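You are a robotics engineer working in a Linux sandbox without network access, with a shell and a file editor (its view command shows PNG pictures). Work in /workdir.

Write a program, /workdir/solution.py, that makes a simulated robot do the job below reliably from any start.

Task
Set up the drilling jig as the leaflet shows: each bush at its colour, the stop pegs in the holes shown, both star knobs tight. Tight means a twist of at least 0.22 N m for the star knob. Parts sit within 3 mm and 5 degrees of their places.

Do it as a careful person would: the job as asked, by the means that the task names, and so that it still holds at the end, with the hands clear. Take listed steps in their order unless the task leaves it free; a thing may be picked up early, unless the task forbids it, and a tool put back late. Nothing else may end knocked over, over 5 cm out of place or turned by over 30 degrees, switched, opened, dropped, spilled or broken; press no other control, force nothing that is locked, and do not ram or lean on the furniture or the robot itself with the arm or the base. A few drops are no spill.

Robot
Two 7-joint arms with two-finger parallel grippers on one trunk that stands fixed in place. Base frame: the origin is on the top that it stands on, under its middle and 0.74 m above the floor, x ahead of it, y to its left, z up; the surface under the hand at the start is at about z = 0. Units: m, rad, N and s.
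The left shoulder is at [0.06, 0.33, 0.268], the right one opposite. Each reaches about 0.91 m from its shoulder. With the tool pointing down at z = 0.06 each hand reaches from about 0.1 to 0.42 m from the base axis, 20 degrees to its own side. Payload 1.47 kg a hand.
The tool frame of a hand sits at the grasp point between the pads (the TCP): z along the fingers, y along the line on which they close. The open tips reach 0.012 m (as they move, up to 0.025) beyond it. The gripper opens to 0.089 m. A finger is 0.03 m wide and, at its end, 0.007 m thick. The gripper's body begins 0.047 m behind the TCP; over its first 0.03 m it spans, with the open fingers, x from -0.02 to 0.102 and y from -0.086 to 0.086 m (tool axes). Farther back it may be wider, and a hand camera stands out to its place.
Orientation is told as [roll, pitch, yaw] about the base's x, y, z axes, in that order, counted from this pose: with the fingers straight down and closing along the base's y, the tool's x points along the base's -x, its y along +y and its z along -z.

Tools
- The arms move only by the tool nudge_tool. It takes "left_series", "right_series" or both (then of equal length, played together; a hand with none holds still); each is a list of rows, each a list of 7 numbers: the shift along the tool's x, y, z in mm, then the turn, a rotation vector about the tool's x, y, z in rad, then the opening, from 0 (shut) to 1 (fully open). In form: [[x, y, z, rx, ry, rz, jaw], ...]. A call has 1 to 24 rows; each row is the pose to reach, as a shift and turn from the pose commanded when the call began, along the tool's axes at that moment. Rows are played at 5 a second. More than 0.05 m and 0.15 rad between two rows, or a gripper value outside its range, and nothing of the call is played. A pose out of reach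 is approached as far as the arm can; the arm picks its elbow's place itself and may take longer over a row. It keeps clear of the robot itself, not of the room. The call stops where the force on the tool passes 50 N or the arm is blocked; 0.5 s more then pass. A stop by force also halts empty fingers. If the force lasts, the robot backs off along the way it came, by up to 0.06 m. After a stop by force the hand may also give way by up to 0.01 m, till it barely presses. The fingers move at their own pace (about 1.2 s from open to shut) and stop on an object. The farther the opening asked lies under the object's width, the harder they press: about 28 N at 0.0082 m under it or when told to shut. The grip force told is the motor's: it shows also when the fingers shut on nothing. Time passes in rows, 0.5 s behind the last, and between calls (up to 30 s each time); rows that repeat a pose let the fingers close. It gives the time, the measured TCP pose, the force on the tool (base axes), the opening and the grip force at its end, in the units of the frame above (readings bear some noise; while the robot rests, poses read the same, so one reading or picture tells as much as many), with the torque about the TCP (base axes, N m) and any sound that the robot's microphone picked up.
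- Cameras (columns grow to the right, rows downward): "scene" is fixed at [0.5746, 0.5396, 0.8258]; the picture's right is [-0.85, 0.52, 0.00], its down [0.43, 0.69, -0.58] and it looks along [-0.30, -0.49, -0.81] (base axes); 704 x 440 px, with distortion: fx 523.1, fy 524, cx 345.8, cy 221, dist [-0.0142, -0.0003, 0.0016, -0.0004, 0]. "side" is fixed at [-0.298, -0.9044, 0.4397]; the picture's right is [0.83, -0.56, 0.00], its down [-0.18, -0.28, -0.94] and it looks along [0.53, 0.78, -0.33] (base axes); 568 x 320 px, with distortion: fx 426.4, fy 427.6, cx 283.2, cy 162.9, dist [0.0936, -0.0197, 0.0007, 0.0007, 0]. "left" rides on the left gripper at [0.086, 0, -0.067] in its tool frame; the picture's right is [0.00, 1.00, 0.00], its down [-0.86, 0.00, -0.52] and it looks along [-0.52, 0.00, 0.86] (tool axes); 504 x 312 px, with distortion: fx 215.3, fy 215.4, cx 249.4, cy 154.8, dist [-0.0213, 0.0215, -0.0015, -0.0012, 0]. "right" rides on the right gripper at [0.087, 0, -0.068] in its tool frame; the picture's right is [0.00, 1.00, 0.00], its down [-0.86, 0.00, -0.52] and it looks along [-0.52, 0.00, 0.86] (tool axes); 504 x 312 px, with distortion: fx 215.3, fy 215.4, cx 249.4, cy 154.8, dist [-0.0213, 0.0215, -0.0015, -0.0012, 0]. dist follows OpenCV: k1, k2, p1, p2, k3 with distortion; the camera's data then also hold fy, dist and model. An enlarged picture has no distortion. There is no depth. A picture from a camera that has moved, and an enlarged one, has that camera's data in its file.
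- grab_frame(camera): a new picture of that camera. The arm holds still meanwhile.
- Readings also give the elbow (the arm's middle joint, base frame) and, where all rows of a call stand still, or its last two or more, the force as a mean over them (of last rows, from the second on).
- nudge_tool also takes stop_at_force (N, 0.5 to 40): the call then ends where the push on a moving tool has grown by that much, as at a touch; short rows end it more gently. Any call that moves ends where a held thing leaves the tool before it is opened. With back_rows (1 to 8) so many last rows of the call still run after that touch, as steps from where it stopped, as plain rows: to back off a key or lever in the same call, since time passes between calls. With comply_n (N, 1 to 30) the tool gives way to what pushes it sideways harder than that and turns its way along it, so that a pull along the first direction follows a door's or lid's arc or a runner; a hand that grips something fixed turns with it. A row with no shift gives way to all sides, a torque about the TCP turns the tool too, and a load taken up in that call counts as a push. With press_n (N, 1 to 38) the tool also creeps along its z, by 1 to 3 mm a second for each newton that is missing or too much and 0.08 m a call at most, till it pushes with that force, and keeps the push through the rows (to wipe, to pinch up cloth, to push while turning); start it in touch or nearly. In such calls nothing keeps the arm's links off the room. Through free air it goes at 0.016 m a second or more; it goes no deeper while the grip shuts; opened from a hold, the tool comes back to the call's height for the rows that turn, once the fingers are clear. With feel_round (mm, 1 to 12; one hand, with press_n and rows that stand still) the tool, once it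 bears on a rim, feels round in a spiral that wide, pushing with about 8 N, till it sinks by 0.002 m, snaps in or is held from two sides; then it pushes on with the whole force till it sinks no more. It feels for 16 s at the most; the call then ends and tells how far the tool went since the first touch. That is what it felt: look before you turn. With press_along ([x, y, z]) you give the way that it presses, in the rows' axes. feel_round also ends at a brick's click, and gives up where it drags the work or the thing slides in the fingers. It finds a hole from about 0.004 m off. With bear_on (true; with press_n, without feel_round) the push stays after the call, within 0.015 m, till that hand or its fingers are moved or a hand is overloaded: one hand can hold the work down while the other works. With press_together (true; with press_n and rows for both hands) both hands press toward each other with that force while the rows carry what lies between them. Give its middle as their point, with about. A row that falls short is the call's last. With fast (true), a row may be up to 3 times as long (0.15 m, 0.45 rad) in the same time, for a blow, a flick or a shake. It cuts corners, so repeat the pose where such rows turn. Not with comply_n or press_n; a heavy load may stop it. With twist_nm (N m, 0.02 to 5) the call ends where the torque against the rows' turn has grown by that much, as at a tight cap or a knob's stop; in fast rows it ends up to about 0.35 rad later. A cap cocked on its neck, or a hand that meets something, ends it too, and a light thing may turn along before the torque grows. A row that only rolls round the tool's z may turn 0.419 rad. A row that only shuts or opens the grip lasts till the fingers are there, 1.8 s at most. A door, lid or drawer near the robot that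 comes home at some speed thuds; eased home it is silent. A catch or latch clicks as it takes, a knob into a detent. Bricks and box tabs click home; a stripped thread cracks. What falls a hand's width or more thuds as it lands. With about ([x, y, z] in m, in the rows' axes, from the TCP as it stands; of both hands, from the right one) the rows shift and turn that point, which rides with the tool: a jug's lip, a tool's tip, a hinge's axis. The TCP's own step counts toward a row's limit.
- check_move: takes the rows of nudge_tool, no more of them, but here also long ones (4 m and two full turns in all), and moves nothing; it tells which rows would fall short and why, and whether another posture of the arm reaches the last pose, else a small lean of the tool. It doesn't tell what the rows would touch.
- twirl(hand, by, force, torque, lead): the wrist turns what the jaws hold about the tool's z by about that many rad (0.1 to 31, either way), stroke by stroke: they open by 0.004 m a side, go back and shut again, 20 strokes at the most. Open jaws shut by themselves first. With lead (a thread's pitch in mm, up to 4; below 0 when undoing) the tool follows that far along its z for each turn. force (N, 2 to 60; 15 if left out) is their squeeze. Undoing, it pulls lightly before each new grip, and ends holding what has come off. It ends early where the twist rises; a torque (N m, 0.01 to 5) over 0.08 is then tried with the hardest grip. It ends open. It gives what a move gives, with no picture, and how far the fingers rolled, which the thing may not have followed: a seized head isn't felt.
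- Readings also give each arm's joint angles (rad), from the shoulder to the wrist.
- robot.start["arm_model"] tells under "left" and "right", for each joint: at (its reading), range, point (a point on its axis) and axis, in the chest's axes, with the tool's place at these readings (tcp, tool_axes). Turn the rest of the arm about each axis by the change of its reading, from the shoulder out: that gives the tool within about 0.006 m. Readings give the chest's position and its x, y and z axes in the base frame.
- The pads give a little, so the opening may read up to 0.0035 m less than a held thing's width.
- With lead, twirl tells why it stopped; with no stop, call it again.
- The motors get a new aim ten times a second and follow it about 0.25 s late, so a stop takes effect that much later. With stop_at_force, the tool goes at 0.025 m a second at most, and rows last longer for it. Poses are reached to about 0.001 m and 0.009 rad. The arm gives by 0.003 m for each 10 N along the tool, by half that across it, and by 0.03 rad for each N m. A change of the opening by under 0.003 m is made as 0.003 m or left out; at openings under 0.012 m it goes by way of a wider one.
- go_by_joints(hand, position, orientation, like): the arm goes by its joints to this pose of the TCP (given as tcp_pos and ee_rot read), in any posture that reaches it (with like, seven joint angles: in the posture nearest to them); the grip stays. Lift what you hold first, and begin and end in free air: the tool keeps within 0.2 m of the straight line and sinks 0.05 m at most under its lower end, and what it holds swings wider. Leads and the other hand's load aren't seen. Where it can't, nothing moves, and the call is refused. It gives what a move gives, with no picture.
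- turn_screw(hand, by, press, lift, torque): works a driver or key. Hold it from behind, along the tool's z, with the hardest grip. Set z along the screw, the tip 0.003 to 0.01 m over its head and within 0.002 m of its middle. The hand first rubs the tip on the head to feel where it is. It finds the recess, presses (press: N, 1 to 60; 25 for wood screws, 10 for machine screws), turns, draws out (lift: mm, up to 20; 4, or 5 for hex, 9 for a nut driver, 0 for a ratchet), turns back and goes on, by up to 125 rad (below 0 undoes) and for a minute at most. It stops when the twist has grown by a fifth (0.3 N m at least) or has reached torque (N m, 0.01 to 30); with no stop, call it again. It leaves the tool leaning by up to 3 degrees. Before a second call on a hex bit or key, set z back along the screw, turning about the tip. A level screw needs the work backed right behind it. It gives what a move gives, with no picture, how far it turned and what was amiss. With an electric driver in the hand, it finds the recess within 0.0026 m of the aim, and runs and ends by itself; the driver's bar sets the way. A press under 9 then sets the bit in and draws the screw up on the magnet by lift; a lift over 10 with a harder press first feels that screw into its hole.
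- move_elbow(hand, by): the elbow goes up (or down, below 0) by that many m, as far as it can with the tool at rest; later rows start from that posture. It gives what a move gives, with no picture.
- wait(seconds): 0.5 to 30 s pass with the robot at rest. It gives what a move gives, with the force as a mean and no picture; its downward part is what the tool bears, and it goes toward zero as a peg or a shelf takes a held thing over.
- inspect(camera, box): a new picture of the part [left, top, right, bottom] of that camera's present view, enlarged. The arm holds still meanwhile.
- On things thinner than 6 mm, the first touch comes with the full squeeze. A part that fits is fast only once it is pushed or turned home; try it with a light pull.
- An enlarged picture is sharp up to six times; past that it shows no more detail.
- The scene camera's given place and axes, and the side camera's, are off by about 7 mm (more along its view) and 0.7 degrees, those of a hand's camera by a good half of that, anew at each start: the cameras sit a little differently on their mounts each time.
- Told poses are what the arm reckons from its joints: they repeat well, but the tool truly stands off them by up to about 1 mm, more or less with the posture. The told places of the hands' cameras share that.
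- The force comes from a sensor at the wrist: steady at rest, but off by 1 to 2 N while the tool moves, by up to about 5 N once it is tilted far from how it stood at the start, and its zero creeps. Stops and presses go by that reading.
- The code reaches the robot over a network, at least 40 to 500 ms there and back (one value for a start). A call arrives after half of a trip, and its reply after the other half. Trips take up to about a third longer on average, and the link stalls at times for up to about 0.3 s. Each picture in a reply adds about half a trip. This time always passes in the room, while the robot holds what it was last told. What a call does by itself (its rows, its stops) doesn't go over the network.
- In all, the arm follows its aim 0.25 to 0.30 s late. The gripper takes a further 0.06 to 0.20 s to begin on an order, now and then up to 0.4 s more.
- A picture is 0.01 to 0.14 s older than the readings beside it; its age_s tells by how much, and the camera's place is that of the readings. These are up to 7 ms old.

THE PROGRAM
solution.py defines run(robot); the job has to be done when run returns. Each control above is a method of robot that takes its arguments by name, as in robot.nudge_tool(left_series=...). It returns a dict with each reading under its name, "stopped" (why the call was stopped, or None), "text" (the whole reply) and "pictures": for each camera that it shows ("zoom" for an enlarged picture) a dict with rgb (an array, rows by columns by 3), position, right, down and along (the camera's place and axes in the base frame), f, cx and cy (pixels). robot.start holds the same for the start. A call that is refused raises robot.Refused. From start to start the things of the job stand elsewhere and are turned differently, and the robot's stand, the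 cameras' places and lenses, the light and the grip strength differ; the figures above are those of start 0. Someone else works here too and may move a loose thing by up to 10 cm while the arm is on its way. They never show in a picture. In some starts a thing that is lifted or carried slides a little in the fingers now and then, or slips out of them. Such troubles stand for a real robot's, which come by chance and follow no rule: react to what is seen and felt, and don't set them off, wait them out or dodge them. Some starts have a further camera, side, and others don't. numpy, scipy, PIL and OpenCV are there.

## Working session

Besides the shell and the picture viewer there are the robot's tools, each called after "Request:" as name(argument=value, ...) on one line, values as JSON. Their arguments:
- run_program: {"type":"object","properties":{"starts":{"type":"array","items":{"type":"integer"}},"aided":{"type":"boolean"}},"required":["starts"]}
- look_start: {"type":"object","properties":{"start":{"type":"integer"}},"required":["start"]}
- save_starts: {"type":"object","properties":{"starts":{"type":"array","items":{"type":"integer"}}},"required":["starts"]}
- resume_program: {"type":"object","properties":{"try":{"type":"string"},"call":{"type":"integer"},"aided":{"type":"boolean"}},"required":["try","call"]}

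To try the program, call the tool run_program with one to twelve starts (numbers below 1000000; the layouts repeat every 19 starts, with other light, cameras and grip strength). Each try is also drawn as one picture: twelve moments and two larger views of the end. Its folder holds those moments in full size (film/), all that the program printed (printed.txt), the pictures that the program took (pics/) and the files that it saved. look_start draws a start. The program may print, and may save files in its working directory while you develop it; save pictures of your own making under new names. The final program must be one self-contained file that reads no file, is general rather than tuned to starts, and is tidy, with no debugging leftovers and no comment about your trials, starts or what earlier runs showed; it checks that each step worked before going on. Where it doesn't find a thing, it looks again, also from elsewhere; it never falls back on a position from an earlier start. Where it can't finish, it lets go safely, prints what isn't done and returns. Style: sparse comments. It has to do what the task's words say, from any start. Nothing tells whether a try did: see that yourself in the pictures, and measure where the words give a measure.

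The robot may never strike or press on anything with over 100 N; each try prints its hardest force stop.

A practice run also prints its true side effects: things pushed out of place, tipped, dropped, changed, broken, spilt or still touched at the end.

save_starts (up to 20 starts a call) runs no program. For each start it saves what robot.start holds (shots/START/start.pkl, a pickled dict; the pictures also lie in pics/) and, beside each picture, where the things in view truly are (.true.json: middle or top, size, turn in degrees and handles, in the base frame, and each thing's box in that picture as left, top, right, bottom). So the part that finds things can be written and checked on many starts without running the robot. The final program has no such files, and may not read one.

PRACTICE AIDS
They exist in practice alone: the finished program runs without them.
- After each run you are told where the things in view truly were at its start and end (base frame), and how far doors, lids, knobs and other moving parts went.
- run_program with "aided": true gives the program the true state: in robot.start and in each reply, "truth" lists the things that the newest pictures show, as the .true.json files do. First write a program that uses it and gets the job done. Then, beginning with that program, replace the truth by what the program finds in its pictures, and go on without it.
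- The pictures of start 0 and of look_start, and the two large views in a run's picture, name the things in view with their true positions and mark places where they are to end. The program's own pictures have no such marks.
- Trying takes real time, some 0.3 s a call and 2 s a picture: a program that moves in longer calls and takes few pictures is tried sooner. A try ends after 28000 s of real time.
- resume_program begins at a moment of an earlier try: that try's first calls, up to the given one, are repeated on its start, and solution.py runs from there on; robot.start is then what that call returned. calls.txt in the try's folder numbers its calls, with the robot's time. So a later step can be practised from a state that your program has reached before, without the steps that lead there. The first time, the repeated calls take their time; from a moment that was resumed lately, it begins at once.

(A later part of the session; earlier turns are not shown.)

```bash
cd /workdir && grep -v "      tried" runs/016_start99/log.txt | sed -n '/STOCK/,$p' | cut -c1-230 | head -300
```

```text
STOCK [(-42, 80), (-42, -40)] []
CMP ok  holder 0.84 [0.965 0.575 0.   ] 0 0
CMP ok  bar 0.89 [0.123 0.16  0.   ] 0 0
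CMP ok  washer 0.97 [ 0.113 -0.441  0.25 ] 0 0
CMP ok  washer 0.95 [-0.712 -0.359  0.25 ] 0 0
CMP ok  fence 0.98 [ 0.914 -0.132 -0.246] 0 0
CMP ok  riser 0.83 [0.862 0.154 0.   ] 0 0
CMP ok  riser 0.89 [ 0.186 -0.961  0.   ] 0 0
CMP ok  knob 0.79 [-0.089 -0.047 -0.5  ] 0 0
CMP ok  knob 0.8 [ 0.102 -0.699 -0.5  ] 0 0
CMP ok  red 0.89 [0.225 0.196 0.25 ] 0 0
CMP ok  yellow 0.84 [ 0.49   0.197 -0.25 ] 0 0
CMP ok  green 0.89 [ 0.454  0.251 -0.25 ] 0 0
CMP ok  blue 0.84 [0.3   0.489 0.25 ] 0 0
CMP ok  peg 0.8 [0.645 1.126 0.   ] 0 0
CMP BAD peg 0.7 [ 0.059 -0.592 -3.901] 0 0
CMP leaflet [([0.62, 0.022, 0.133], -93.0)]
STEP fence (32, 0, 5) 0
plans fence 19 [(np.float64(0.8), 'r', 0.38, np.float64(0.15), 32), (np.float64(0.93), 'r', 0.38, np.float64(0.15), 32), (np.float64(1.04), 'r', 0.47, np.float64(0.15), 32), (np.float64(1.05), 'r', 0.78, np.float64(0.15), 32)]
   #121 r go_by_joints 2.1s t=222.3 0  p [ 237.9 -436.8  163.4] F [ 0.3 -0.3 -0.2] gap 89.0 q [-0.65 -0.85 -0.    2.89  0.12  1.2   0.81] 
   #123 r nudge_tool 0.8s t=224.2 2  p [ 237.8 -436.8  163.3] F [ 0.1 -0.3 -0.2] gap 51.8 
   #124 r picture 49 pick.look_again zoom 1.4
again fence 0.89 [-0.152  0.13  -0.095] 0.1
   #125 r nudge_tool 3.1s t=230.1 13 {'stop_at_force': 5} p [ 235.7 -418.2   44.9] F [ 0.3 -0.4 -0.1] gap 32.0 
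   #126 r nudge_tool 1.4s t=231.8 2  p [ 235.6 -418.2   44.8] F [ 0.2 -0.5 -0.1] gap 17.9 
   #127 r picture 50 pick.note_hold zoom 1.1
hold fence 0.83 [-0.624  0.579  0.35 ] bias [-0.169 -0.093 -0.582]
   #128 r nudge_tool 1.5s t=233.7 3 {'stop_at_force': 35} p [ 236.1 -418.4   66.8] F [ 0.1 -0.2 -0.8] gap 17.9 
   #129 r nudge_tool 0.9s t=234.8 2  p [ 236.4 -424.7  106.3] F [ 0.2 -0.4 -0.9] gap 17.9 
   #131 r nudge_tool 0.7s t=235.9 1  p [ 236.1 -424.1  150.3] F [ 0.3 -0.3 -1. ] gap 17.9 
   #132 r go_by_joints 2.4s t=238.6 0  p [387.5  45.9 150.3] F [ 0.  -0.5 -0.8] gap 17.9 q [ 0.86  0.26  0.04  1.92 -0.13  1.08 -0.61] 
   #133 r nudge_tool 0.7s t=239.5 1  p [388.1  45.8 108.9] F [-0.2 -0.4 -0.7] gap 17.9 
   #135 r picture 51 bring.has_slid zoom 1.0
held fence 0.88 [-0.086 -0.009  0.471] [-0.084 -0.228  0.125]
   #136 r picture 52 advance.bring zoom 2.0
base 0.98 [ 0.228  0.575 -0.233] -0.04
   #137 r nudge_tool 0.7s t=241.1 1  p [387.2  46.1 103. ] F [-0.1 -0.6 -1.1] gap 17.9 
   #138 r nudge_tool 1.6s t=243.3 4 {'stop_at_force': 4} p [387.6  45.5  66.1] F [ 0.  -0.4 -0.8] gap 17.9 
   #139 r nudge_tool 0.9s t=244.4 2  p [387.6  45.6  66.5] F [ 0.  -0.3 -0.7] gap 17.9 
   #140 r nudge_tool 1.9s t=246.7 8 {'stop_at_force': 3} p [387.1  45.5  60.3] F [-0.3 -0.6  0. ] gap 17.9 stopped in row 8 (right hand): touch [line]
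>> probe fence [-0.42  -0.259 -2.822] stopped in row 8 (right hand): the force on the tool changed by as much as was asked; the commanded pose now lies on the row's line, as far along as the tool got
   #141 r nudge_tool 3.3s t=250.0 4 {'press_n': 8, 'feel_round': 4, 'press_along': [0.1512054354218935, -0.0013400014611475407, 0.9885014520449434]} p [386.3  44.4  49.1] F [-0.1 -0.3 -0.1] gap 17.9 the right tool went since the f
   #142 r nudge_tool 1.0s t=251.1 2  p [386.6  44.6  49.1] F [-0.1 -0.7 -0.2] gap 17.9 
>> in fence [-0.92  -1.159 -1.022] -1.0
   #143 r nudge_tool 0.9s t=252.6 2  p [386.6  44.7  49.1] F [-0.1 -0.6 -0.3] gap 25.3 
   #144 r nudge_tool 1.0s t=254.5 3 {'stop_at_force': 6} p [386.   49.7  79. ] F [-0.1 -0.3 -0.3] gap 25.3 
   #145 r nudge_tool 1.0s t=256.4 2  p [386.2  62.7 166.8] F [-0.1 -0.3 -0.3] gap 25.3 
   #146 r nudge_tool 1.0s t=258.1 2  p [386.2  62.7 166.7] F [-0.1 -0.3 -0.3] gap 48.0 
   #147 r picture 53 settle.height_over_seat zoom 1.1
base 0.98 [0.176 0.595 0.003] -0.06
>> seen fence 0.93 0.59 [ 0.247 -0.011  0.802] 0.4 -0.0
STEP riser (10, 100, 18.0) 0
plans riser 8 [(np.float64(0.07), 'l', 0.0, np.float64(0.0), 50), (np.float64(0.25), 'l', 0.0, np.float64(0.0), 44), (np.float64(0.26), 'r', 0.0, np.float64(0.0), 50), (np.float64(0.32), 'l', 0.25, np.float64(0.0), 50)]
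   #148 r go_by_joints 1.2s t=260.8 0  p [ 279.7 -329.8  560. ] F [ 0.  -0.3 -0.1] gap 48.0 q [ 0.   -0.51 -0.    1.48  0.    2.16  0.  ] 
   #149 l go_by_joints 1.2s t=263.6 0  p [139.1  50.8 149.8] F [ 0.   0.2 -0.1] gap 89.0 q [ 1.24 -0.53  0.05  2.76  0.03  0.91  1.62] 
   #150 l nudge_tool 0.5s t=264.7 2  p [139.5  51.1 104.6] F [-0.3  0.2  0.4] gap 89.0 
   #152 l nudge_tool 0.6s t=266.4 2  p [139.1  51.1 104.5] F [-0.4  0.   0.2] gap 70.1 
   #153 l picture 54 pick.look_again zoom 2.1
again riser 0.64 [ 0.08  -0.568  0.   ] 0.0
   #154 l nudge_tool 1.5s t=270.5 8 {'stop_at_force': 5} p [139.3  50.8  34. ] F [-0.5  0.   0. ] gap 49.9 
   #155 l nudge_tool 1.4s t=272.2 2  p [139.3  50.9  34. ] F [-0.3  0.   0.3] gap 35.8 
   #156 l picture 55 pick.note_hold zoom 2.7
hold riser 0.6 [-0.711 -0.728  0.156] bias [ 0.252 -0.062 -0.2  ]
   #157 l nudge_tool 1.3s t=274.0 3 {'stop_at_force': 35} p [139.1  50.3  56.1] F [-0.1  0.3 -0.2] gap 35.8 
   #158 l nudge_tool 0.9s t=275.1 2  p [139.1  50.6  96.6] F [-0.4 -0.1 -0.7] gap 35.8 
   #160 l nudge_tool 0.9s t=276.4 2  p [139.   50.5 150.4] F [-0.1  0.1 -0.3] gap 35.8 
   #161 l go_by_joints 3.5s t=280.3 0  p [365.1 149.6 152.4] F [-0.3  0.1 -0.4] gap 35.8 q [ 0.55 -0.28 -0.01  2.57 -0.    0.86 -1.02] 
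   #163 l picture 56 bring.has_slid zoom 2.1
held riser 0.72 [-0.787 -0.187  5.012] [ 0.09  -2.995 -0.035]
   #165 l nudge_tool 0.8s t=281.8 1  p [365.8 150.9 157. ] F [-0.3 -0.1 -0.1] gap 35.8 
   #167 l picture 57 bring.has_slid zoom 2.2
held riser 0.69 [0.005 0.017 0.027] [ 0.036 -0.032  0.003]
   #168 l picture 58 advance.bring zoom 2.7
base 0.96 [ 0.081 -0.058  0.182] 0.06
   #169 l nudge_tool 0.9s t=283.5 1  p [364.7 150.3 151.8] F [-0.2  0.   0.2] gap 35.8 
   #170 l nudge_tool 2.0s t=285.7 4 {'stop_at_force': 4} p [364.6 150.7 115.2] F [-0.4  0.3 -0.1] gap 35.8 
   #171 l nudge_tool 1.1s t=286.8 2  p [364.5 150.7 115.4] F [-0.4  0.4  0. ] gap 35.8 
   #172 l nudge_tool 2.0s t=289.2 9 {'stop_at_force': 3} p [364.9 151.3 110.3] F [-0.4  0.5  0.2] gap 35.8 stopped in row 9 (left hand): touch [line]
>> probe riser [ 0.112  0.913 -2.129] stopped in row 9 (left hand): the force on the tool changed by as much as was asked; the commanded pose now lies on the row's line, as far along as the tool got
   #173 l nudge_tool 6.1s t=294.8 4 {'press_n': 8, 'feel_round': 4, 'press_along': [-0.04961409888733969, -0.0027193813144791674, 0.9987647601697129]} p [365.6 151.7  57.1] F [-0.6  0.3  0.4] gap 35.8 the left tool went since the 
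   #174 l nudge_tool 1.1s t=295.9 2  p [365.8 151.6  57.1] F [-3.4  1.5  5.7] gap 35.8 
   #175 l nudge_tool 1.5s t=297.0 2  p [365.8 151.6  57.1] F [-4.   2.6 10.2] gap 35.8 
   #176 l nudge_tool 1.7s t=298.1 2  p [365.8 151.5  57.1] F [-4.6  1.8 14.7] gap 35.8 
   #177 l nudge_tool 1.4s t=299.2 2  p [365.7 151.5  57.1] F [-0.6 -0.1  0.5] gap 35.8 
>> in riser [ 0.912  1.113 -0.329] -0.3
   #178 l nudge_tool 1.2s t=300.8 2  p [365.7 151.5  57. ] F [-0.2  0.3  0.2] gap 43.2 
   #179 l nudge_tool 1.3s t=302.7 3 {'stop_at_force': 6} p [365.8 152.8  87. ] F [-0.3 -0.2  0.2] gap 43.2 
   #180 l nudge_tool 0.7s t=303.7 1  p [366.4 154.6 127.2] F [-0.1 -0.1 -0.2] gap 43.2 
   #181 l nudge_tool 0.8s t=305.4 2  p [366.2 154.6 126.9] F [-0.2 -0.1 -0.2] gap 66.6 
   #182 l picture 59 settle.height_over_seat zoom 2.3
base 0.95 [-0.05  -0.102  0.128] 0.04
>> seen riser 0.82 0.6 [-0.426 -0.149 -0.815] 2.0 0.5
STEP riser (10, -100, 18.0) 0
plans riser 6 [(np.float64(0.09), 'l', 0.0, np.float64(0.0), 50), (np.float64(0.1), 'l', 0.0, np.float64(0.0), 50), (np.float64(0.35), 'l', 0.25, np.float64(0.0), 50), (np.float64(0.35), 'l', 0.25, np.float64(0.0), 50)]
   #184 l nudge_tool 0.6s t=307.5 1  p [366.1 155.3 149.7] F [-0.5 -0.1 -0.2] gap 66.6 
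   #185 l go_by_joints 1.2s t=309.5 0  p [297.8 441.6 150.1] F [-0.4  0.4 -0.2] gap 66.6 q [-0.43 -0.66 -0.01  2.85 -0.    0.95 -0.71] 
   #186 l nudge_tool 0.6s t=310.6 2  p [298.3 441.1 104.3] F [-0.4  0.1  0. ] gap 66.6 
   #188 l nudge_tool 0.6s t=311.9 2  p [298.1 441.  104.3] F [-0.5  0.1 -0.2] gap 70.4 
   #189 l picture 60 pick.look_again zoom 2.2
again riser 0.66 [-0.117  0.235  0.   ] 0.1
   #190 l nudge_tool 2.2s t=315.9 8 {'stop_at_force': 5} p [297.7 441.4  34. ] F [-0.4  0.   0.1] gap 50.6 
   #191 l nudge_tool 1.4s t=317.6 2  p [297.6 441.4  34.1] F [-0.6 -0.1  0.4] gap 35.8 
   #192 l picture 61 pick.note_hold zoom 2.7
hold riser 0.6 [-1.721 -0.866  0.133] bias [ 0.115  0.017 -0.083]
   #193 l nudge_tool 1.6s t=319.6 3 {'stop_at_force': 35} p [298.3 441.2  56.6] F [-0.7  0.2 -0.3] gap 0.0 stopped in row 3 (left hand): the held thing left the tool [=meas]
TROUBLE the riser block could not be lifted
   #194 l wait 0.8s t=320.9 0 {'seconds': 0.7} p [298.1 441.1  56.4] F [-0.7  0.3 -0.3] gap 0.0 
   #195 l nudge_tool 0.6s t=321.9 1  p [298.1 441.1  56.4] F [-0.6  0.2 -0.3] gap 0.0 
   #196 l nudge_tool 2.5s t=325.6 8 {'stop_at_force': 35} p [298.1 441.  131.1] F [-0.6  0.  -0.3] gap 0.0 
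   #197 r wait 0.9s t=326.9 0 {'seconds': 0.7} p [ 280.1 -329.5  559.7] F [ 0.  -0.2 -0.5] gap 48.0 
STEP riser (10, -100, 18.0) 1
   #198 l go_by_joints 1.3s t=328.6 0  p [253.1 440.1 264.5] F [1.  0.3 0. ] gap 0.0 q [-0.75 -1.32 -0.02  2.89  0.25  1.28 -0.76] 
   #199 l picture 62 glance.overview zoom 1.0
candidates riser [(np.float64(0.66), [298.0, 439.0, 15.0])]
   #201 l nudge_tool 1.4s t=331.6 3  p [302.1 438.7 148.2] F [-0.7  0.  -0.1] gap 0.0 
   #202 l picture 63 pursue.examine zoom 2.6
FOUND riser 0.86 [298.408 440.323  15.   ] tilt 0 yaw 74
plans riser 6 [(np.float64(0.09), 'l', 0.0, np.float64(0.0), 50), (np.float64(0.1), 'l', 0.0, np.float64(0.0), 50), (np.float64(0.35), 'l', 0.25, np.float64(0.0), 50), (np.float64(0.35), 'l', 0.25, np.float64(0.0), 50)]
   #204 l nudge_tool 0.9s t=334.1 3  p [297.9 440.3 104.5] F [-0.6  0.2  0.2] gap 0.0 
   #206 l nudge_tool 1.2s t=336.3 2  p [297.5 440.  104.1] F [-0.6  0.   0. ] gap 70.4 
   #207 l picture 64 pick.look_again zoom 2.2
again riser 0.62 [-0.227  0.092  0.   ] 0.2
   #208 l nudge_tool 2.1s t=340.4 8 {'stop_at_force': 5} p [297.3 440.4  34.1] F [-0.3  0.  -0.2] gap 50.6 
   #209 l nudge_tool 1.2s t=342.1 2  p [297.3 440.4  34.1] F [-0.4 -0.5 -0.1] gap 35.8 
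   #210 l picture 65 pick.note_hold zoom 2.7
hold riser 0.64 [-1.725 -0.55   0.165] bias [ 0.042  0.003 -0.034]
   #211 l nudge_tool 1.5s t=343.9 3 {'stop_at_force': 35} p [297.7 440.3  56.1] F [-0.7  0.  -0.2] gap 35.8 
   #212 l nudge_tool 1.5s t=345.9 2  p [298.3 440.5  96.1] F [-0.6  0.  -0.2] gap 35.8 
   #214 l nudge_tool 0.9s t=347.2 2  p [298.7 440.3 150. ] F [-0.2  0.3 -0.5] gap 35.8 
   #215 l go_by_joints 2.6s t=349.9 0  p [365.3 -50.6 151.7] F [-0.4  0.1 -0.3] gap 35.8 q [ 0.83  0.15  0.07  2.09 -0.02  0.91 -0.66] 
   #217 l picture 66 bring.has_slid zoom 2.1
held riser 0.69 [-0.044 -0.022  0.053] [ 0.036 -0.634  0.215]
   #218 l picture 67 advance.bring zoom 2.5
base 0.93 [-0.144  0.295 -0.03 ] 0.05
   #219 l nudge_tool 0.8s t=351.5 1  p [366.  -49.5 147.8] F [-0.5  0.1 -0.6] gap 35.8 
   #220 l nudge_tool 1.9s t=353.7 4 {'stop_at_force': 4} p [365.5 -49.7 109.9] F [-0.4  0.  -0.6] gap 35.8 
   #221 l nudge_tool 0.8s t=354.8 2  p [365.4 -49.6 109.6] F [-0.6  0.2 -0.2] gap 35.8 
   #222 l nudge_tool 2.0s t=357.2 9 {'stop_at_force': 3} p [365.5 -49.1 105. ] F [-0.7  0.5 -0.2] gap 35.8 stopped in row 9 (left hand): touch [line]
>> probe riser [ 0.35   0.682 -2.292] stopped in row 9 (left hand): the force on the tool changed by as much as was asked; the commanded pose now lies on the row's line, as far along as the tool got
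   #223 l nudge_tool 25.6s t=379.4 4 {'press_n': 8, 'feel_round': 4, 'press_along': [-0.008157609927416126, -0.0004950857290431136, 0.9999666035875369]} p [365.4 -48.9  51.4] F [-0.8  0.7  8.9] gap 35.8 the left tool went since th
   #224 l nudge_tool 1.5s t=380.5 2  p [365.4 -48.8  51.4] F [-0.2  0.3  9.7] gap 35.8 
   #225 l nudge_tool 1.3s t=381.6 2  p [365.7 -49.   51.3] F [-1.2  2.  13.4] gap 35.8 
   #226 l nudge_tool 1.2s t=382.8 2  p [365.6 -49.1  51.3] F [ 0.7 -0.2  7. ] gap 35.8 
>> in riser [ 0.45   0.682 -0.992] -1.0
   #227 l nudge_tool 1.1s t=384.6 2  p [365.4 -49.1  51.2] F [-0.4 -0.2 -0.2] gap 43.2 
   #228 l nudge_tool 0.9s t=386.4 4 {'stop_at_force': 6} p [364.6 -46.7  77. ] F [-0.8  0.3 -0.1] gap 43.2 
   #229 l nudge_tool 0.4s t=387.4 1  p [364.1 -46.4 116.3] F [-0.9  0.1 -0.2] gap 43.2 
   #230 l nudge_tool 0.7s t=389.1 2  p [364.1 -46.4 116.3] F [-0.7  0.1  0. ] gap 65.9 
   #231 l picture 68 settle.height_over_seat zoom 2.1
base 0.87 [ 0.072 -0.416 -0.068] -0.04
>> seen riser 0.86 0.31 [ 0.183  0.07  -0.345] 1.0 -1.9
STEP bar (10, 0, 48) 0
plans bar 5 [(np.float64(0.05), 'l', 0.0, np.float64(0.0), 52), (np.float64(0.26), 'l', 0.0, np.float64(0.0), 52), (np.float64(0.3), 'l', 0.25, np.float64(0.0), 52), (np.float64(0.3), 'l', 0.25, np.float64(0.0), 52)]
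   #232 l go_by_joints 1.4s t=392.2 0  p [437.6 303.1 164.7] F [-0.9  0.1  0.5] gap 65.9 q [ 0.09 -0.22 -0.02  2.47 -0.    0.9  -1.39] 
   #234 l nudge_tool 1.0s t=394.6 2  p [437.  304.4 165.4] F [-0.8  0.   0.1] gap 72.0 
   #235 l picture 69 pick.look_again zoom 1.0
again bar 0.9 [-0.162 -0.204  0.   ] 0.0
   #236 l nudge_tool 2.6s t=400.5 13 {'stop_at_force': 5} p [436.6 304.2  45.4] F [-0.9  0.1  0.1] gap 51.8 
   #237 l nudge_tool 1.8s t=402.2 2  p [436.4 304.3  45.6] F [-1.5 -0.1  0.3] gap 38.1 
   #238 l picture 70 pick.note_hold zoom 1.0
hold bar 0.87 [-1.372  0.008 -0.111] bias [ 0.205  0.01  -0.225]
   #239 l nudge_tool 1.5s t=404.1 3 {'stop_at_force': 35} p [436.2 304.3  67.2] F [-1.   0.3 -3.1] gap 38.1 
   #240 l nudge_tool 1.2s t=405.4 3  p [436.7 303.6 107.2] F [-0.6  0.2 -2.7] gap 38.1 
   #242 l nudge_tool 0.8s t=406.6 1  p [436.8 303.5 150.9] F [-0.5 -0.4  0.1] gap 5.1 stopped in row 1 (left hand): the held thing left the tool [=meas]
TROUBLE the left arm was stopped on its way: stopped in row 1 (left hand): the held thing left the tool; the commanded pose is now the measured one
   #243 l wait 0.8s t=408.0 0 {'seconds': 0.7} p [436.8 303.5 150.7] F [-0.6 -0.3  0.3] gap 0.0 
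   #244 l nudge_tool 0.5s t=408.9 1  p [436.8 303.6 150.7] F [-0.5 -0.1  0.3] gap 0.0 
   #245 l nudge_tool 2.2s t=412.6 8 {'stop_at_force': 35} p [436.3 303.7 225.8] F [-0.6  0.1  0.2] gap 0.0 
   #246 r wait 0.6s t=413.9 0 {'seconds': 0.7} p [ 280.1 -329.5  559.7] F [-0.3  0.1 -0.4] gap 48.0 
STEP bar (10, 0, 48) 1
   #247 l go_by_joints 0.9s t=415.6 0  p [397.8 323.8 264.2] F [0.7 0.2 0.2] gap 0.0 q [-0.08 -0.77 -0.01  2.69  0.26  0.89 -0.69] 
   #248 l picture 71 glance.overview zoom 1.0
candidates bar [(np.float64(0.62), [431.0, 298.0, 27.0]), (np.float64(0.4), [423.0, 378.0, 7.0])]
   #250 l nudge_tool 1.1s t=418.8 3  p [467.4 278.4 244.6] F [-0.5  0.2  0.1] gap 0.0 
   #251 l picture 72 pursue.examine zoom 1.1
marks ('red', 'yellow', 'green', 'blue') 0.4788
FOUND bar 0.91 [428.02  302.289  27.   ] tilt 0 yaw 4
plans bar 6 [(np.float64(0.1), 'l', 0.0, np.float64(0.0), 52), (np.float64(0.31), 'l', 0.0, np.float64(0.0), 52), (np.float64(0.35), 'l', 0.25, np.float64(0.0), 52), (np.float64(0.36), 'l', 0.25, np.float64(0.0), 52)]
   #252 l go_by_joints 1.8s t=422.7 0  p [428.1 302.  165.8] F [-0.7  0.3  0.2] gap 0.0 q [ 0.06 -0.26  0.02  2.5   0.    0.9  -1.44] 
   #254 l nudge_tool 1.0s t=425.1 2  p [428.  302.2 165.7] F [-0.5  0.2  0.2] gap 72.0 
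   #255 l picture 73 pick.look_again zoom 1.0
again bar 0.88 [ 0.4  -0.13  0.  ] 0.1
   #256 l nudge_tool 2.6s t=431.1 13 {'stop_at_force': 5} p [428.1 302.1  45.1] F [-0.7  0.   0.4] gap 51.5 
   #257 l nudge_tool 1.3s t=432.7 2  p [427.9 302.1  45.3] F [-0.9  0.   0.1] gap 38.1 
   #258 l picture 74 pick.note_hold zoom 1.0
hold bar 0.86 [-1.358  0.036  0.061] bias [ 0.213  0.021 -0.288]
   #259 l nudge_tool 1.5s t=434.6 3 {'stop_at_force': 35} p [428.5 302.4  66.8] F [-0.3 -0.1 -3.1] gap 38.1 
   #260 l nudge_tool 1.0s t=435.9 3  p [428.1 302.5 107.2] F [-0.7  0.  -3. ] gap 38.1 
   #262 l nudge_tool 0.7s t=437.0 1  p [427.7 302.5 149.9] F [-0.5  0.3 -2.8] gap 38.1 
   #263 l go_by_joints 1.4s t=438.8 0  p [364.8  48.8 149.9] F [-0.5  0.  -2.8] gap 38.1 q [ 0.68 -0.07  0.07  2.36 -0.01  0.86 -0.81] 
   #264 l nudge_tool 0.7s t=439.7 1  p [365.5  48.7 143. ] F [-0.6  0.1 -2.9] gap 38.1 
   #266 l picture 75 bring.has_slid zoom 1.0
held bar 0.79 [ 0.061 -0.092 -0.016] [ 0.029 -0.062  0.039]
   #267 l picture 76 advance.bring zoom 2.1
base 0.99 [-0.067 -0.506  0.033] 0.04
   #268 l nudge_tool 0.9s t=441.4 1  p [364.7  48.5 138.2] F [-0.4 -0.1 -2.6] gap 38.1 
   #269 l nudge_tool 1.7s t=443.6 4 {'stop_at_force': 4} p [364.7  48.6 101.2] F [-0.7  0.2 -3. ] gap 38.1 
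   #270 l nudge_tool 0.9s t=444.7 2  p [364.8  48.5 101.5] F [-0.8 -0.1 -2.9] gap 38.1 
   #271 l nudge_tool 1.8s t=446.9 8 {'stop_at_force': 3} p [365.2  48.9  96.5] F [-0.4  0.6 -2.6] gap 38.1 stopped in row 8 (left hand): touch [line]
>> probe bar [ 0.227  0.399 -1.864] stopped in row 8 (left hand): the force on the tool changed by as much as was asked; the commanded pose now lies on the row's line, as far along as the tool got
   #272 l nudge_tool 44.3s t=466.0 4 {'press_n': 8, 'feel_round': 4, 'press_along': [0.008780851390609542, 0.0037870936118866295, 0.9999542762400845]} p [365.3  46.3  70.7] F [10.3 -0.2  1.3] gap 38.7 the left tool went since the 
   #273 l nudge_tool 1.4s t=467.1 2  p [365.3  46.3  70.7] F [ 9.9 -0.5  1.7] gap 38.7 
>> in bar [ 0.327 -2.201 -2.664] -2.7
   #274 l nudge_tool 2.4s t=469.2 2  p [365.3  46.7  70.8] F [-0.4  0.   0.1] gap 44.5 left hand out of reach, approached as far as the arm can: row 1 (row 1: the arm can't take that pose from this posture; short by 0.0 m and 0.05
   #275 l nudge_tool 2.6s t=470.9 3 {'stop_at_force': 6} p [361.3  47.5  84.2] F [-0.2  0.4  5.2] gap 44.8 stopped in row 3 (left hand): touch [line]
TROUBLE the fingers caught on something beside the guide bar
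   #276 l wait 4.1s t=472.3 0 {'seconds': 0.7} p [361.2  47.4  84.2] F [-0.4  0.3  4.9] gap 44.8 
   #277 l nudge_tool 3.0s t=473.2 1  p [358.6  47.7  84.5] F [ 2.2 -0.3  4.9] gap 45.1 
   #278 l nudge_tool 4.1s t=477.0 8 {'stop_at_force': 35} p [355.7  48.9 156.7] F [-0.6 -0.1 -0.3] gap 44.5 
   #279 r wait 0.6s t=478.3 0 {'seconds': 0.7} p [ 280.1 -329.5  559.7] F [-0.5  0.1 -0.3] gap 48.0 
STEP bar (10, 0, 48) 2
   #280 l go_by_joints 0.8s t=479.8 0  p [347.1  89.5 264.2] F [ 0.3 -0.2  0.4] gap 44.5 q [ 0.61 -0.61 -0.01  2.6   0.27  0.82 -0.69] 
   #281 l picture 77 glance.overview zoom 1.0
candidates bar [(np.float64(0.58), [368.0, 50.0, 38.0])]
   #283 l nudge_tool 0.7s t=481.9 3  p [385.4  10.6 253.9] F [-0.8  0.3  0. ] gap 44.5 
   #284 l picture 78 pursue.examine zoom 1.1
marks ('red', 'yellow', 'green', 'blue') 0.4783
FOUND bar 0.81 [365.536  50.041  55.474] tilt 0 yaw 0
plans bar 10 [(np.float64(0.04), 'l', 0.0, np.float64(0.0), 52), (np.float64(0.19), 'r', 0.0, np.float64(0.0), 52), (np.float64(0.29), 'l', 0.25, np.float64(0.0), 52), (np.float64(0.29), 'l', 0.25, np.float64(0.0), 52)]
   #286 l nudge_tool 0.7s t=484.6 4  p [366.2  49.9 194.3] F [-0.6  0.   0. ] gap 44.5 
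   #288 l nudge_tool 0.8s t=486.4 2  p [366.1  49.9 194.1] F [-0.6 -0.2  0.1] gap 72.3 
   #289 l picture 79 pick.look_again zoom 1.0
again bar 0.79 [-0.334 -0.244 -0.038] 0.1
   #290 l nudge_tool 3.1s t=492.3 13 {'stop_at_force': 5} p [365.3  50.   73.2] F [-0.3 -0.1 -0.1] gap 51.5 
   #291 l nudge_tool 2.5s t=494.1 2  p [365.3  49.9  73.5] F [-1.2  0.2 -0.1] gap 38.1 
   #292 l picture 80 pick.note_hold zoom 1.0
hold bar 0.81 [-0.74  -0.837  0.051] bias [-0.111 -0.038  0.153]
   #293 l nudge_tool 3.3s t=497.0 5 {'stop_at_force': 35} p [365.1  50.4 120.7] F [-0.6  0.  -3.1] gap 38.1 
   #294 l nudge_tool 1.1s t=498.1 2  p [364.9  50.  161.2] F [-0.7  0.3 -3.3] gap 38.1 
   #296 l nudge_tool 0.8s t=499.2 1  p [364.8  50.3 143.1] F [-0.5 -0.1 -2.3] gap 38.1 
   #298 l picture 81 bring.has_slid zoom 1.0
held bar 0.8 [-0.209  0.091  0.232] [ 0.069  0.157 -0.032]
   #299 l picture 82 advance.bring zoom 2.1
base 0.99 [-0.209 -0.289 -0.028] 0.01
   #300 l nudge_tool 0.9s t=500.7 1  p [365.2  49.2 138.4] F [-1.1  0.1 -2.6] gap 38.1 
   #301 l nudge_tool 2.1s t=502.9 4 {'stop_at_force': 4} p [364.8  49.5 101.4] F [-0.8  0.1 -3. ] gap 38.1 
   #302 l nudge_tool 1.0s t=504.0 2  p [364.7  49.6 101.3] F [-0.9 -0.1 -3. ] gap 38.1 
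   #303 l nudge_tool 2.1s t=506.3 8 {'stop_at_force': 3} p [365.2  49.4  93.3] F [-0.7  0.4 -2.9] gap 38.1 
>> probe bar [ 0.33   0.171 -5.011] None
   #304 l nudge_tool 1.7s t=508.0 5 {'stop_at_force': 4} p [365.1  49.4  74.4] F [-0.4  0.1 -2.5] gap 38.1 
   #305 l nudge_tool 1.5s t=509.1 2  p [365.1  49.4  73.7] F [-0.7  0.8  1.2] gap 38.1 
   #306 l nudge_tool 3.2s t=510.3 2  p [365.4  49.2  73.6] F [-1.4  1.7  4. ] gap 38.1 
   #307 l nudge_tool 3.2s t=511.4 2  p [365.5  49.2  73.6] F [-4.6  2.5 10. ] gap 38.1 
   #308 l nudge_tool 2.6s t=512.5 2  p [365.3  49.3  73.6] F [-1.   0.6 -1.7] gap 38.1 
>> in bar [0.43  0.071 0.289] 0.3
   #309 l nudge_tool 1.5s t=513.8 2  p [365.6  49.1  73.9] F [-0.4  0.3  0.2] gap 45.4 
   #310 l nudge_tool 1.0s t=515.7 3 {'stop_at_force': 6} p [365.2  49.4 103.8] F [-1.   0.1 -0.3] gap 45.4 
   #311 l nudge_tool 0.6s t=516.9 2  p [365.2  48.6 193.6] F [-0.5  0.2 -0.2] gap 45.4 
   #312 l nudge_tool 0.8s t=518.6 2  p [365.3  48.4 193.7] F [-0.7  0.2  0.2] gap 68.5 
   #313 l picture 83 settle.height_over_seat zoom 1.0
base 0.98 [ 0.115 -0.531  0.005] -0.02
>> seen bar 0.86 0.86 [ 0.271 -0.113  0.173] 0.5 -0.1
STEP washer (10, 100, 62.0) 0
plans washer 24 [(np.float64(0.43), 'l', 0.0, np.float64(0.0), 38), (np.float64(0.43), 'l', 0.0, np.float64(0.0), 38), (np.float64(0.5), 'l', 0.4, np.float64(0.0), 38), (np.float64(0.5), 'l', 0.4, np.float64(0.0), 38)]
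   #314 l go_by_joints 2.8s t=525.3 0  p [274.3 286.8 114.8] F [-0.4  0.2  0.2] gap 68.5 q [ 0.2  -0.82  0.    3.04  0.    0.92 -0.06] 
   #316 l nudge_tool 0.6s t=527.0 2  p [274.6 286.6 115. ] F [-0.7  0.   0. ] gap 58.2 
   #317 l picture 84 pick.look_again zoom 3.7
again washer 0.93 [0.019 0.038 0.   ] 0.0
   #318 l nudge_tool 1.9s t=530.9 8 {'stop_at_force': 5} p [273.7 286.4  44.6] F [-0.7  0.  -0.2] gap 37.8 
   #319 l nudge_tool 1.6s t=532.4 2  p [274.  286.4  44.7] F [-0.5 -0.1  0.4] gap 24.0 
   #320 l picture 85 pick.note_hold zoom 6.0
hold washer 0.8 [-1.43  -0.247  0.005] bias [ 0.734 -0.01  -0.678]
   #321 l nudge_tool 2.4s t=534.2 3 {'stop_at_force': 35} p [274.  286.5  66.9] F [-0.9  0.2  0. ] gap 24.0 
   #322 l nudge_tool 1.9s t=535.5 3  p [274.3 286.6 106.9] F [-1.   0.2 -0.3] gap 24.0 
   #324 l nudge_tool 1.0s t=536.8 1  p [274.2 286.6 150.7] F [-1.2  0.   0.3] gap 24.0 
   #325 l go_by_joints 2.5s t=539.2 0  p [365.  150.2 150.2] F [-0.5  0.1 -0.3] gap 24.0 q [ 0.49 -0.29  0.04  2.58  0.01  0.84 -0.52] 
   #326 l nudge_tool 1.7s t=540.9 1  p [365.5 149.1 145. ] F [-1.   0.3 -0.1] gap 24.0 
   #328 l picture 86 bring.has_slid zoom 4.2
held washer 0.9 [ 0.237 -0.026 -0.238] [0.084 0.724 0.   ]
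   #329 l picture 87 advance.bring zoom 1.6
base 0.97 [ 0.211 -0.158 -0.019] 0.07
   #330 l nudge_tool 1.1s t=542.4 1  p [365.6 149.5 134.8] F [-1.   0.2  0.5] gap 24.0 
   #331 l nudge_tool 2.4s t=544.6 4 {'stop_at_force': 4} p [365.5 149.4  98.5] F [-0.7  0.   0. ] gap 24.0 
   #332 l nudge_tool 1.1s t=545.7 2  p [365.5 149.4  98.4] F [-0.7  0.   0. ] gap 24.0 
   #333 l nudge_tool 1.7s t=547.4 8 {'stop_at_force': 3} p [365.9 149.1  95.4] F [-0.7 -0.1  0.1] gap 24.0 stopped in row 5 (left hand): touch [line]
>> probe washer [ 0.387 -0.089 -0.046] stopped in row 5 (left hand): the force on the tool changed by as much as was asked; the commanded pose now lies on the row's line, as far along as the tool got
   #334 l nudge_tool 10.1s t=552.9 4 {'press_n': 8, 'feel_round': 4, 'press_along': [0.0029107420973856976, 0.00017363779090281736, 0.9999957487061432]} p [364.8 151.   87. ] F [-1.2  0.4  1.5] gap 24.0 the left tool went since th
   #335 l nudge_tool 3.7s t=554.0 2  p [365.2 150.9  87. ] F [-0.7  0.3  0.7] gap 24.0 
>> in washer [-0.313  1.711  2.554] 2.6
   #336 l nudge_tool 2.5s t=555.3 2  p [365.2 150.9  86.9] F [-1.   0.1  0.5] gap 30.7 
   #337 l nudge_tool 0.8s t=557.2 3 {'stop_at_force': 6} p [365.4 150.9 117. ] F [-0.7  0.3  0.1] gap 30.7 
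   #338 l nudge_tool 0.4s t=558.1 1  p [365.1 151.5 157.2] F [-1.1 -0.3  0.4] gap 30.7 
   #339 l nudge_tool 0.7s t=559.6 2  p [365.2 151.6 157. ] F [-0.8  0.3  0.3] gap 53.8 
   #340 l picture 88 settle.height_over_seat zoom 3.2
base 0.93 [-0.061 -0.331  0.002] 0.06
>> seen washer 0.43 0.89 [-0.017 -0.003  0.877] 0.2 0.0
STEP washer (10, -100, 62.0) 0
plans washer 24 [(np.float64(0.5), 'l', 0.0, np.float64(0.0), 38), (np.float64(0.5), 'l', 0.0, np.float64(0.0), 38), (np.float64(0.57), 'l', 0.4, np.float64(0.0), 38), (np.float64(0.57), 'l', 0.4, np.float64(0.0), 38)]
   #341 l go_by_joints 2.7s t=566.4 0  p [287.7 333.  114.9] F [-0.6  0.   0.4] gap 53.8 q [-0.01 -0.76 -0.    3.01 -0.    0.89 -0.  ] 
   #343 l nudge_tool 0.6s t=567.8 2  p [288.  332.8 115.1] F [-0.3  0.2  0.2] gap 57.6 
   #344 l picture 89 pick.look_again zoom 4.2
again washer 0.93 [-0.023 -0.059  0.   ] 0.0
   #345 l nudge_tool 1.9s t=571.7 8 {'stop_at_force': 5} p [288.5 332.9  45.8] F [-0.8  0.   0.4] gap 37.8 
   #346 l nudge_tool 1.6s t=573.4 2  p [288.5 332.9  45.8] F [-0.7  0.1  0.4] gap 22.7 
   #347 l picture 90 pick.note_hold zoom 6.0
hold washer 0.81 [-1.134 -0.976 -0.107] bias [ 1.032 -0.007 -0.964]
   #348 l nudge_tool 1.9s t=575.2 3 {'stop_at_force': 35} p [288.2 332.9  67.4] F [-0.4 -0.2  0.2] gap 22.7 
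   #349 l nudge_tool 1.4s t=576.5 3  p [288.2 333.  107.4] F [-0.6  0.   0.3] gap 22.7 
   #351 l nudge_tool 1.0s t=577.7 1  p [287.5 333.  149.9] F [-0.3  0.5 -0.3] gap 22.7 
   #352 l go_by_joints 3.2s t=580.5 0  p [366.  -50.2 149.8] F [-0.6  0.1  0.2] gap 22.7 q [ 0.86  0.14  0.03  2.11 -0.01  0.87 -0.14] 
```

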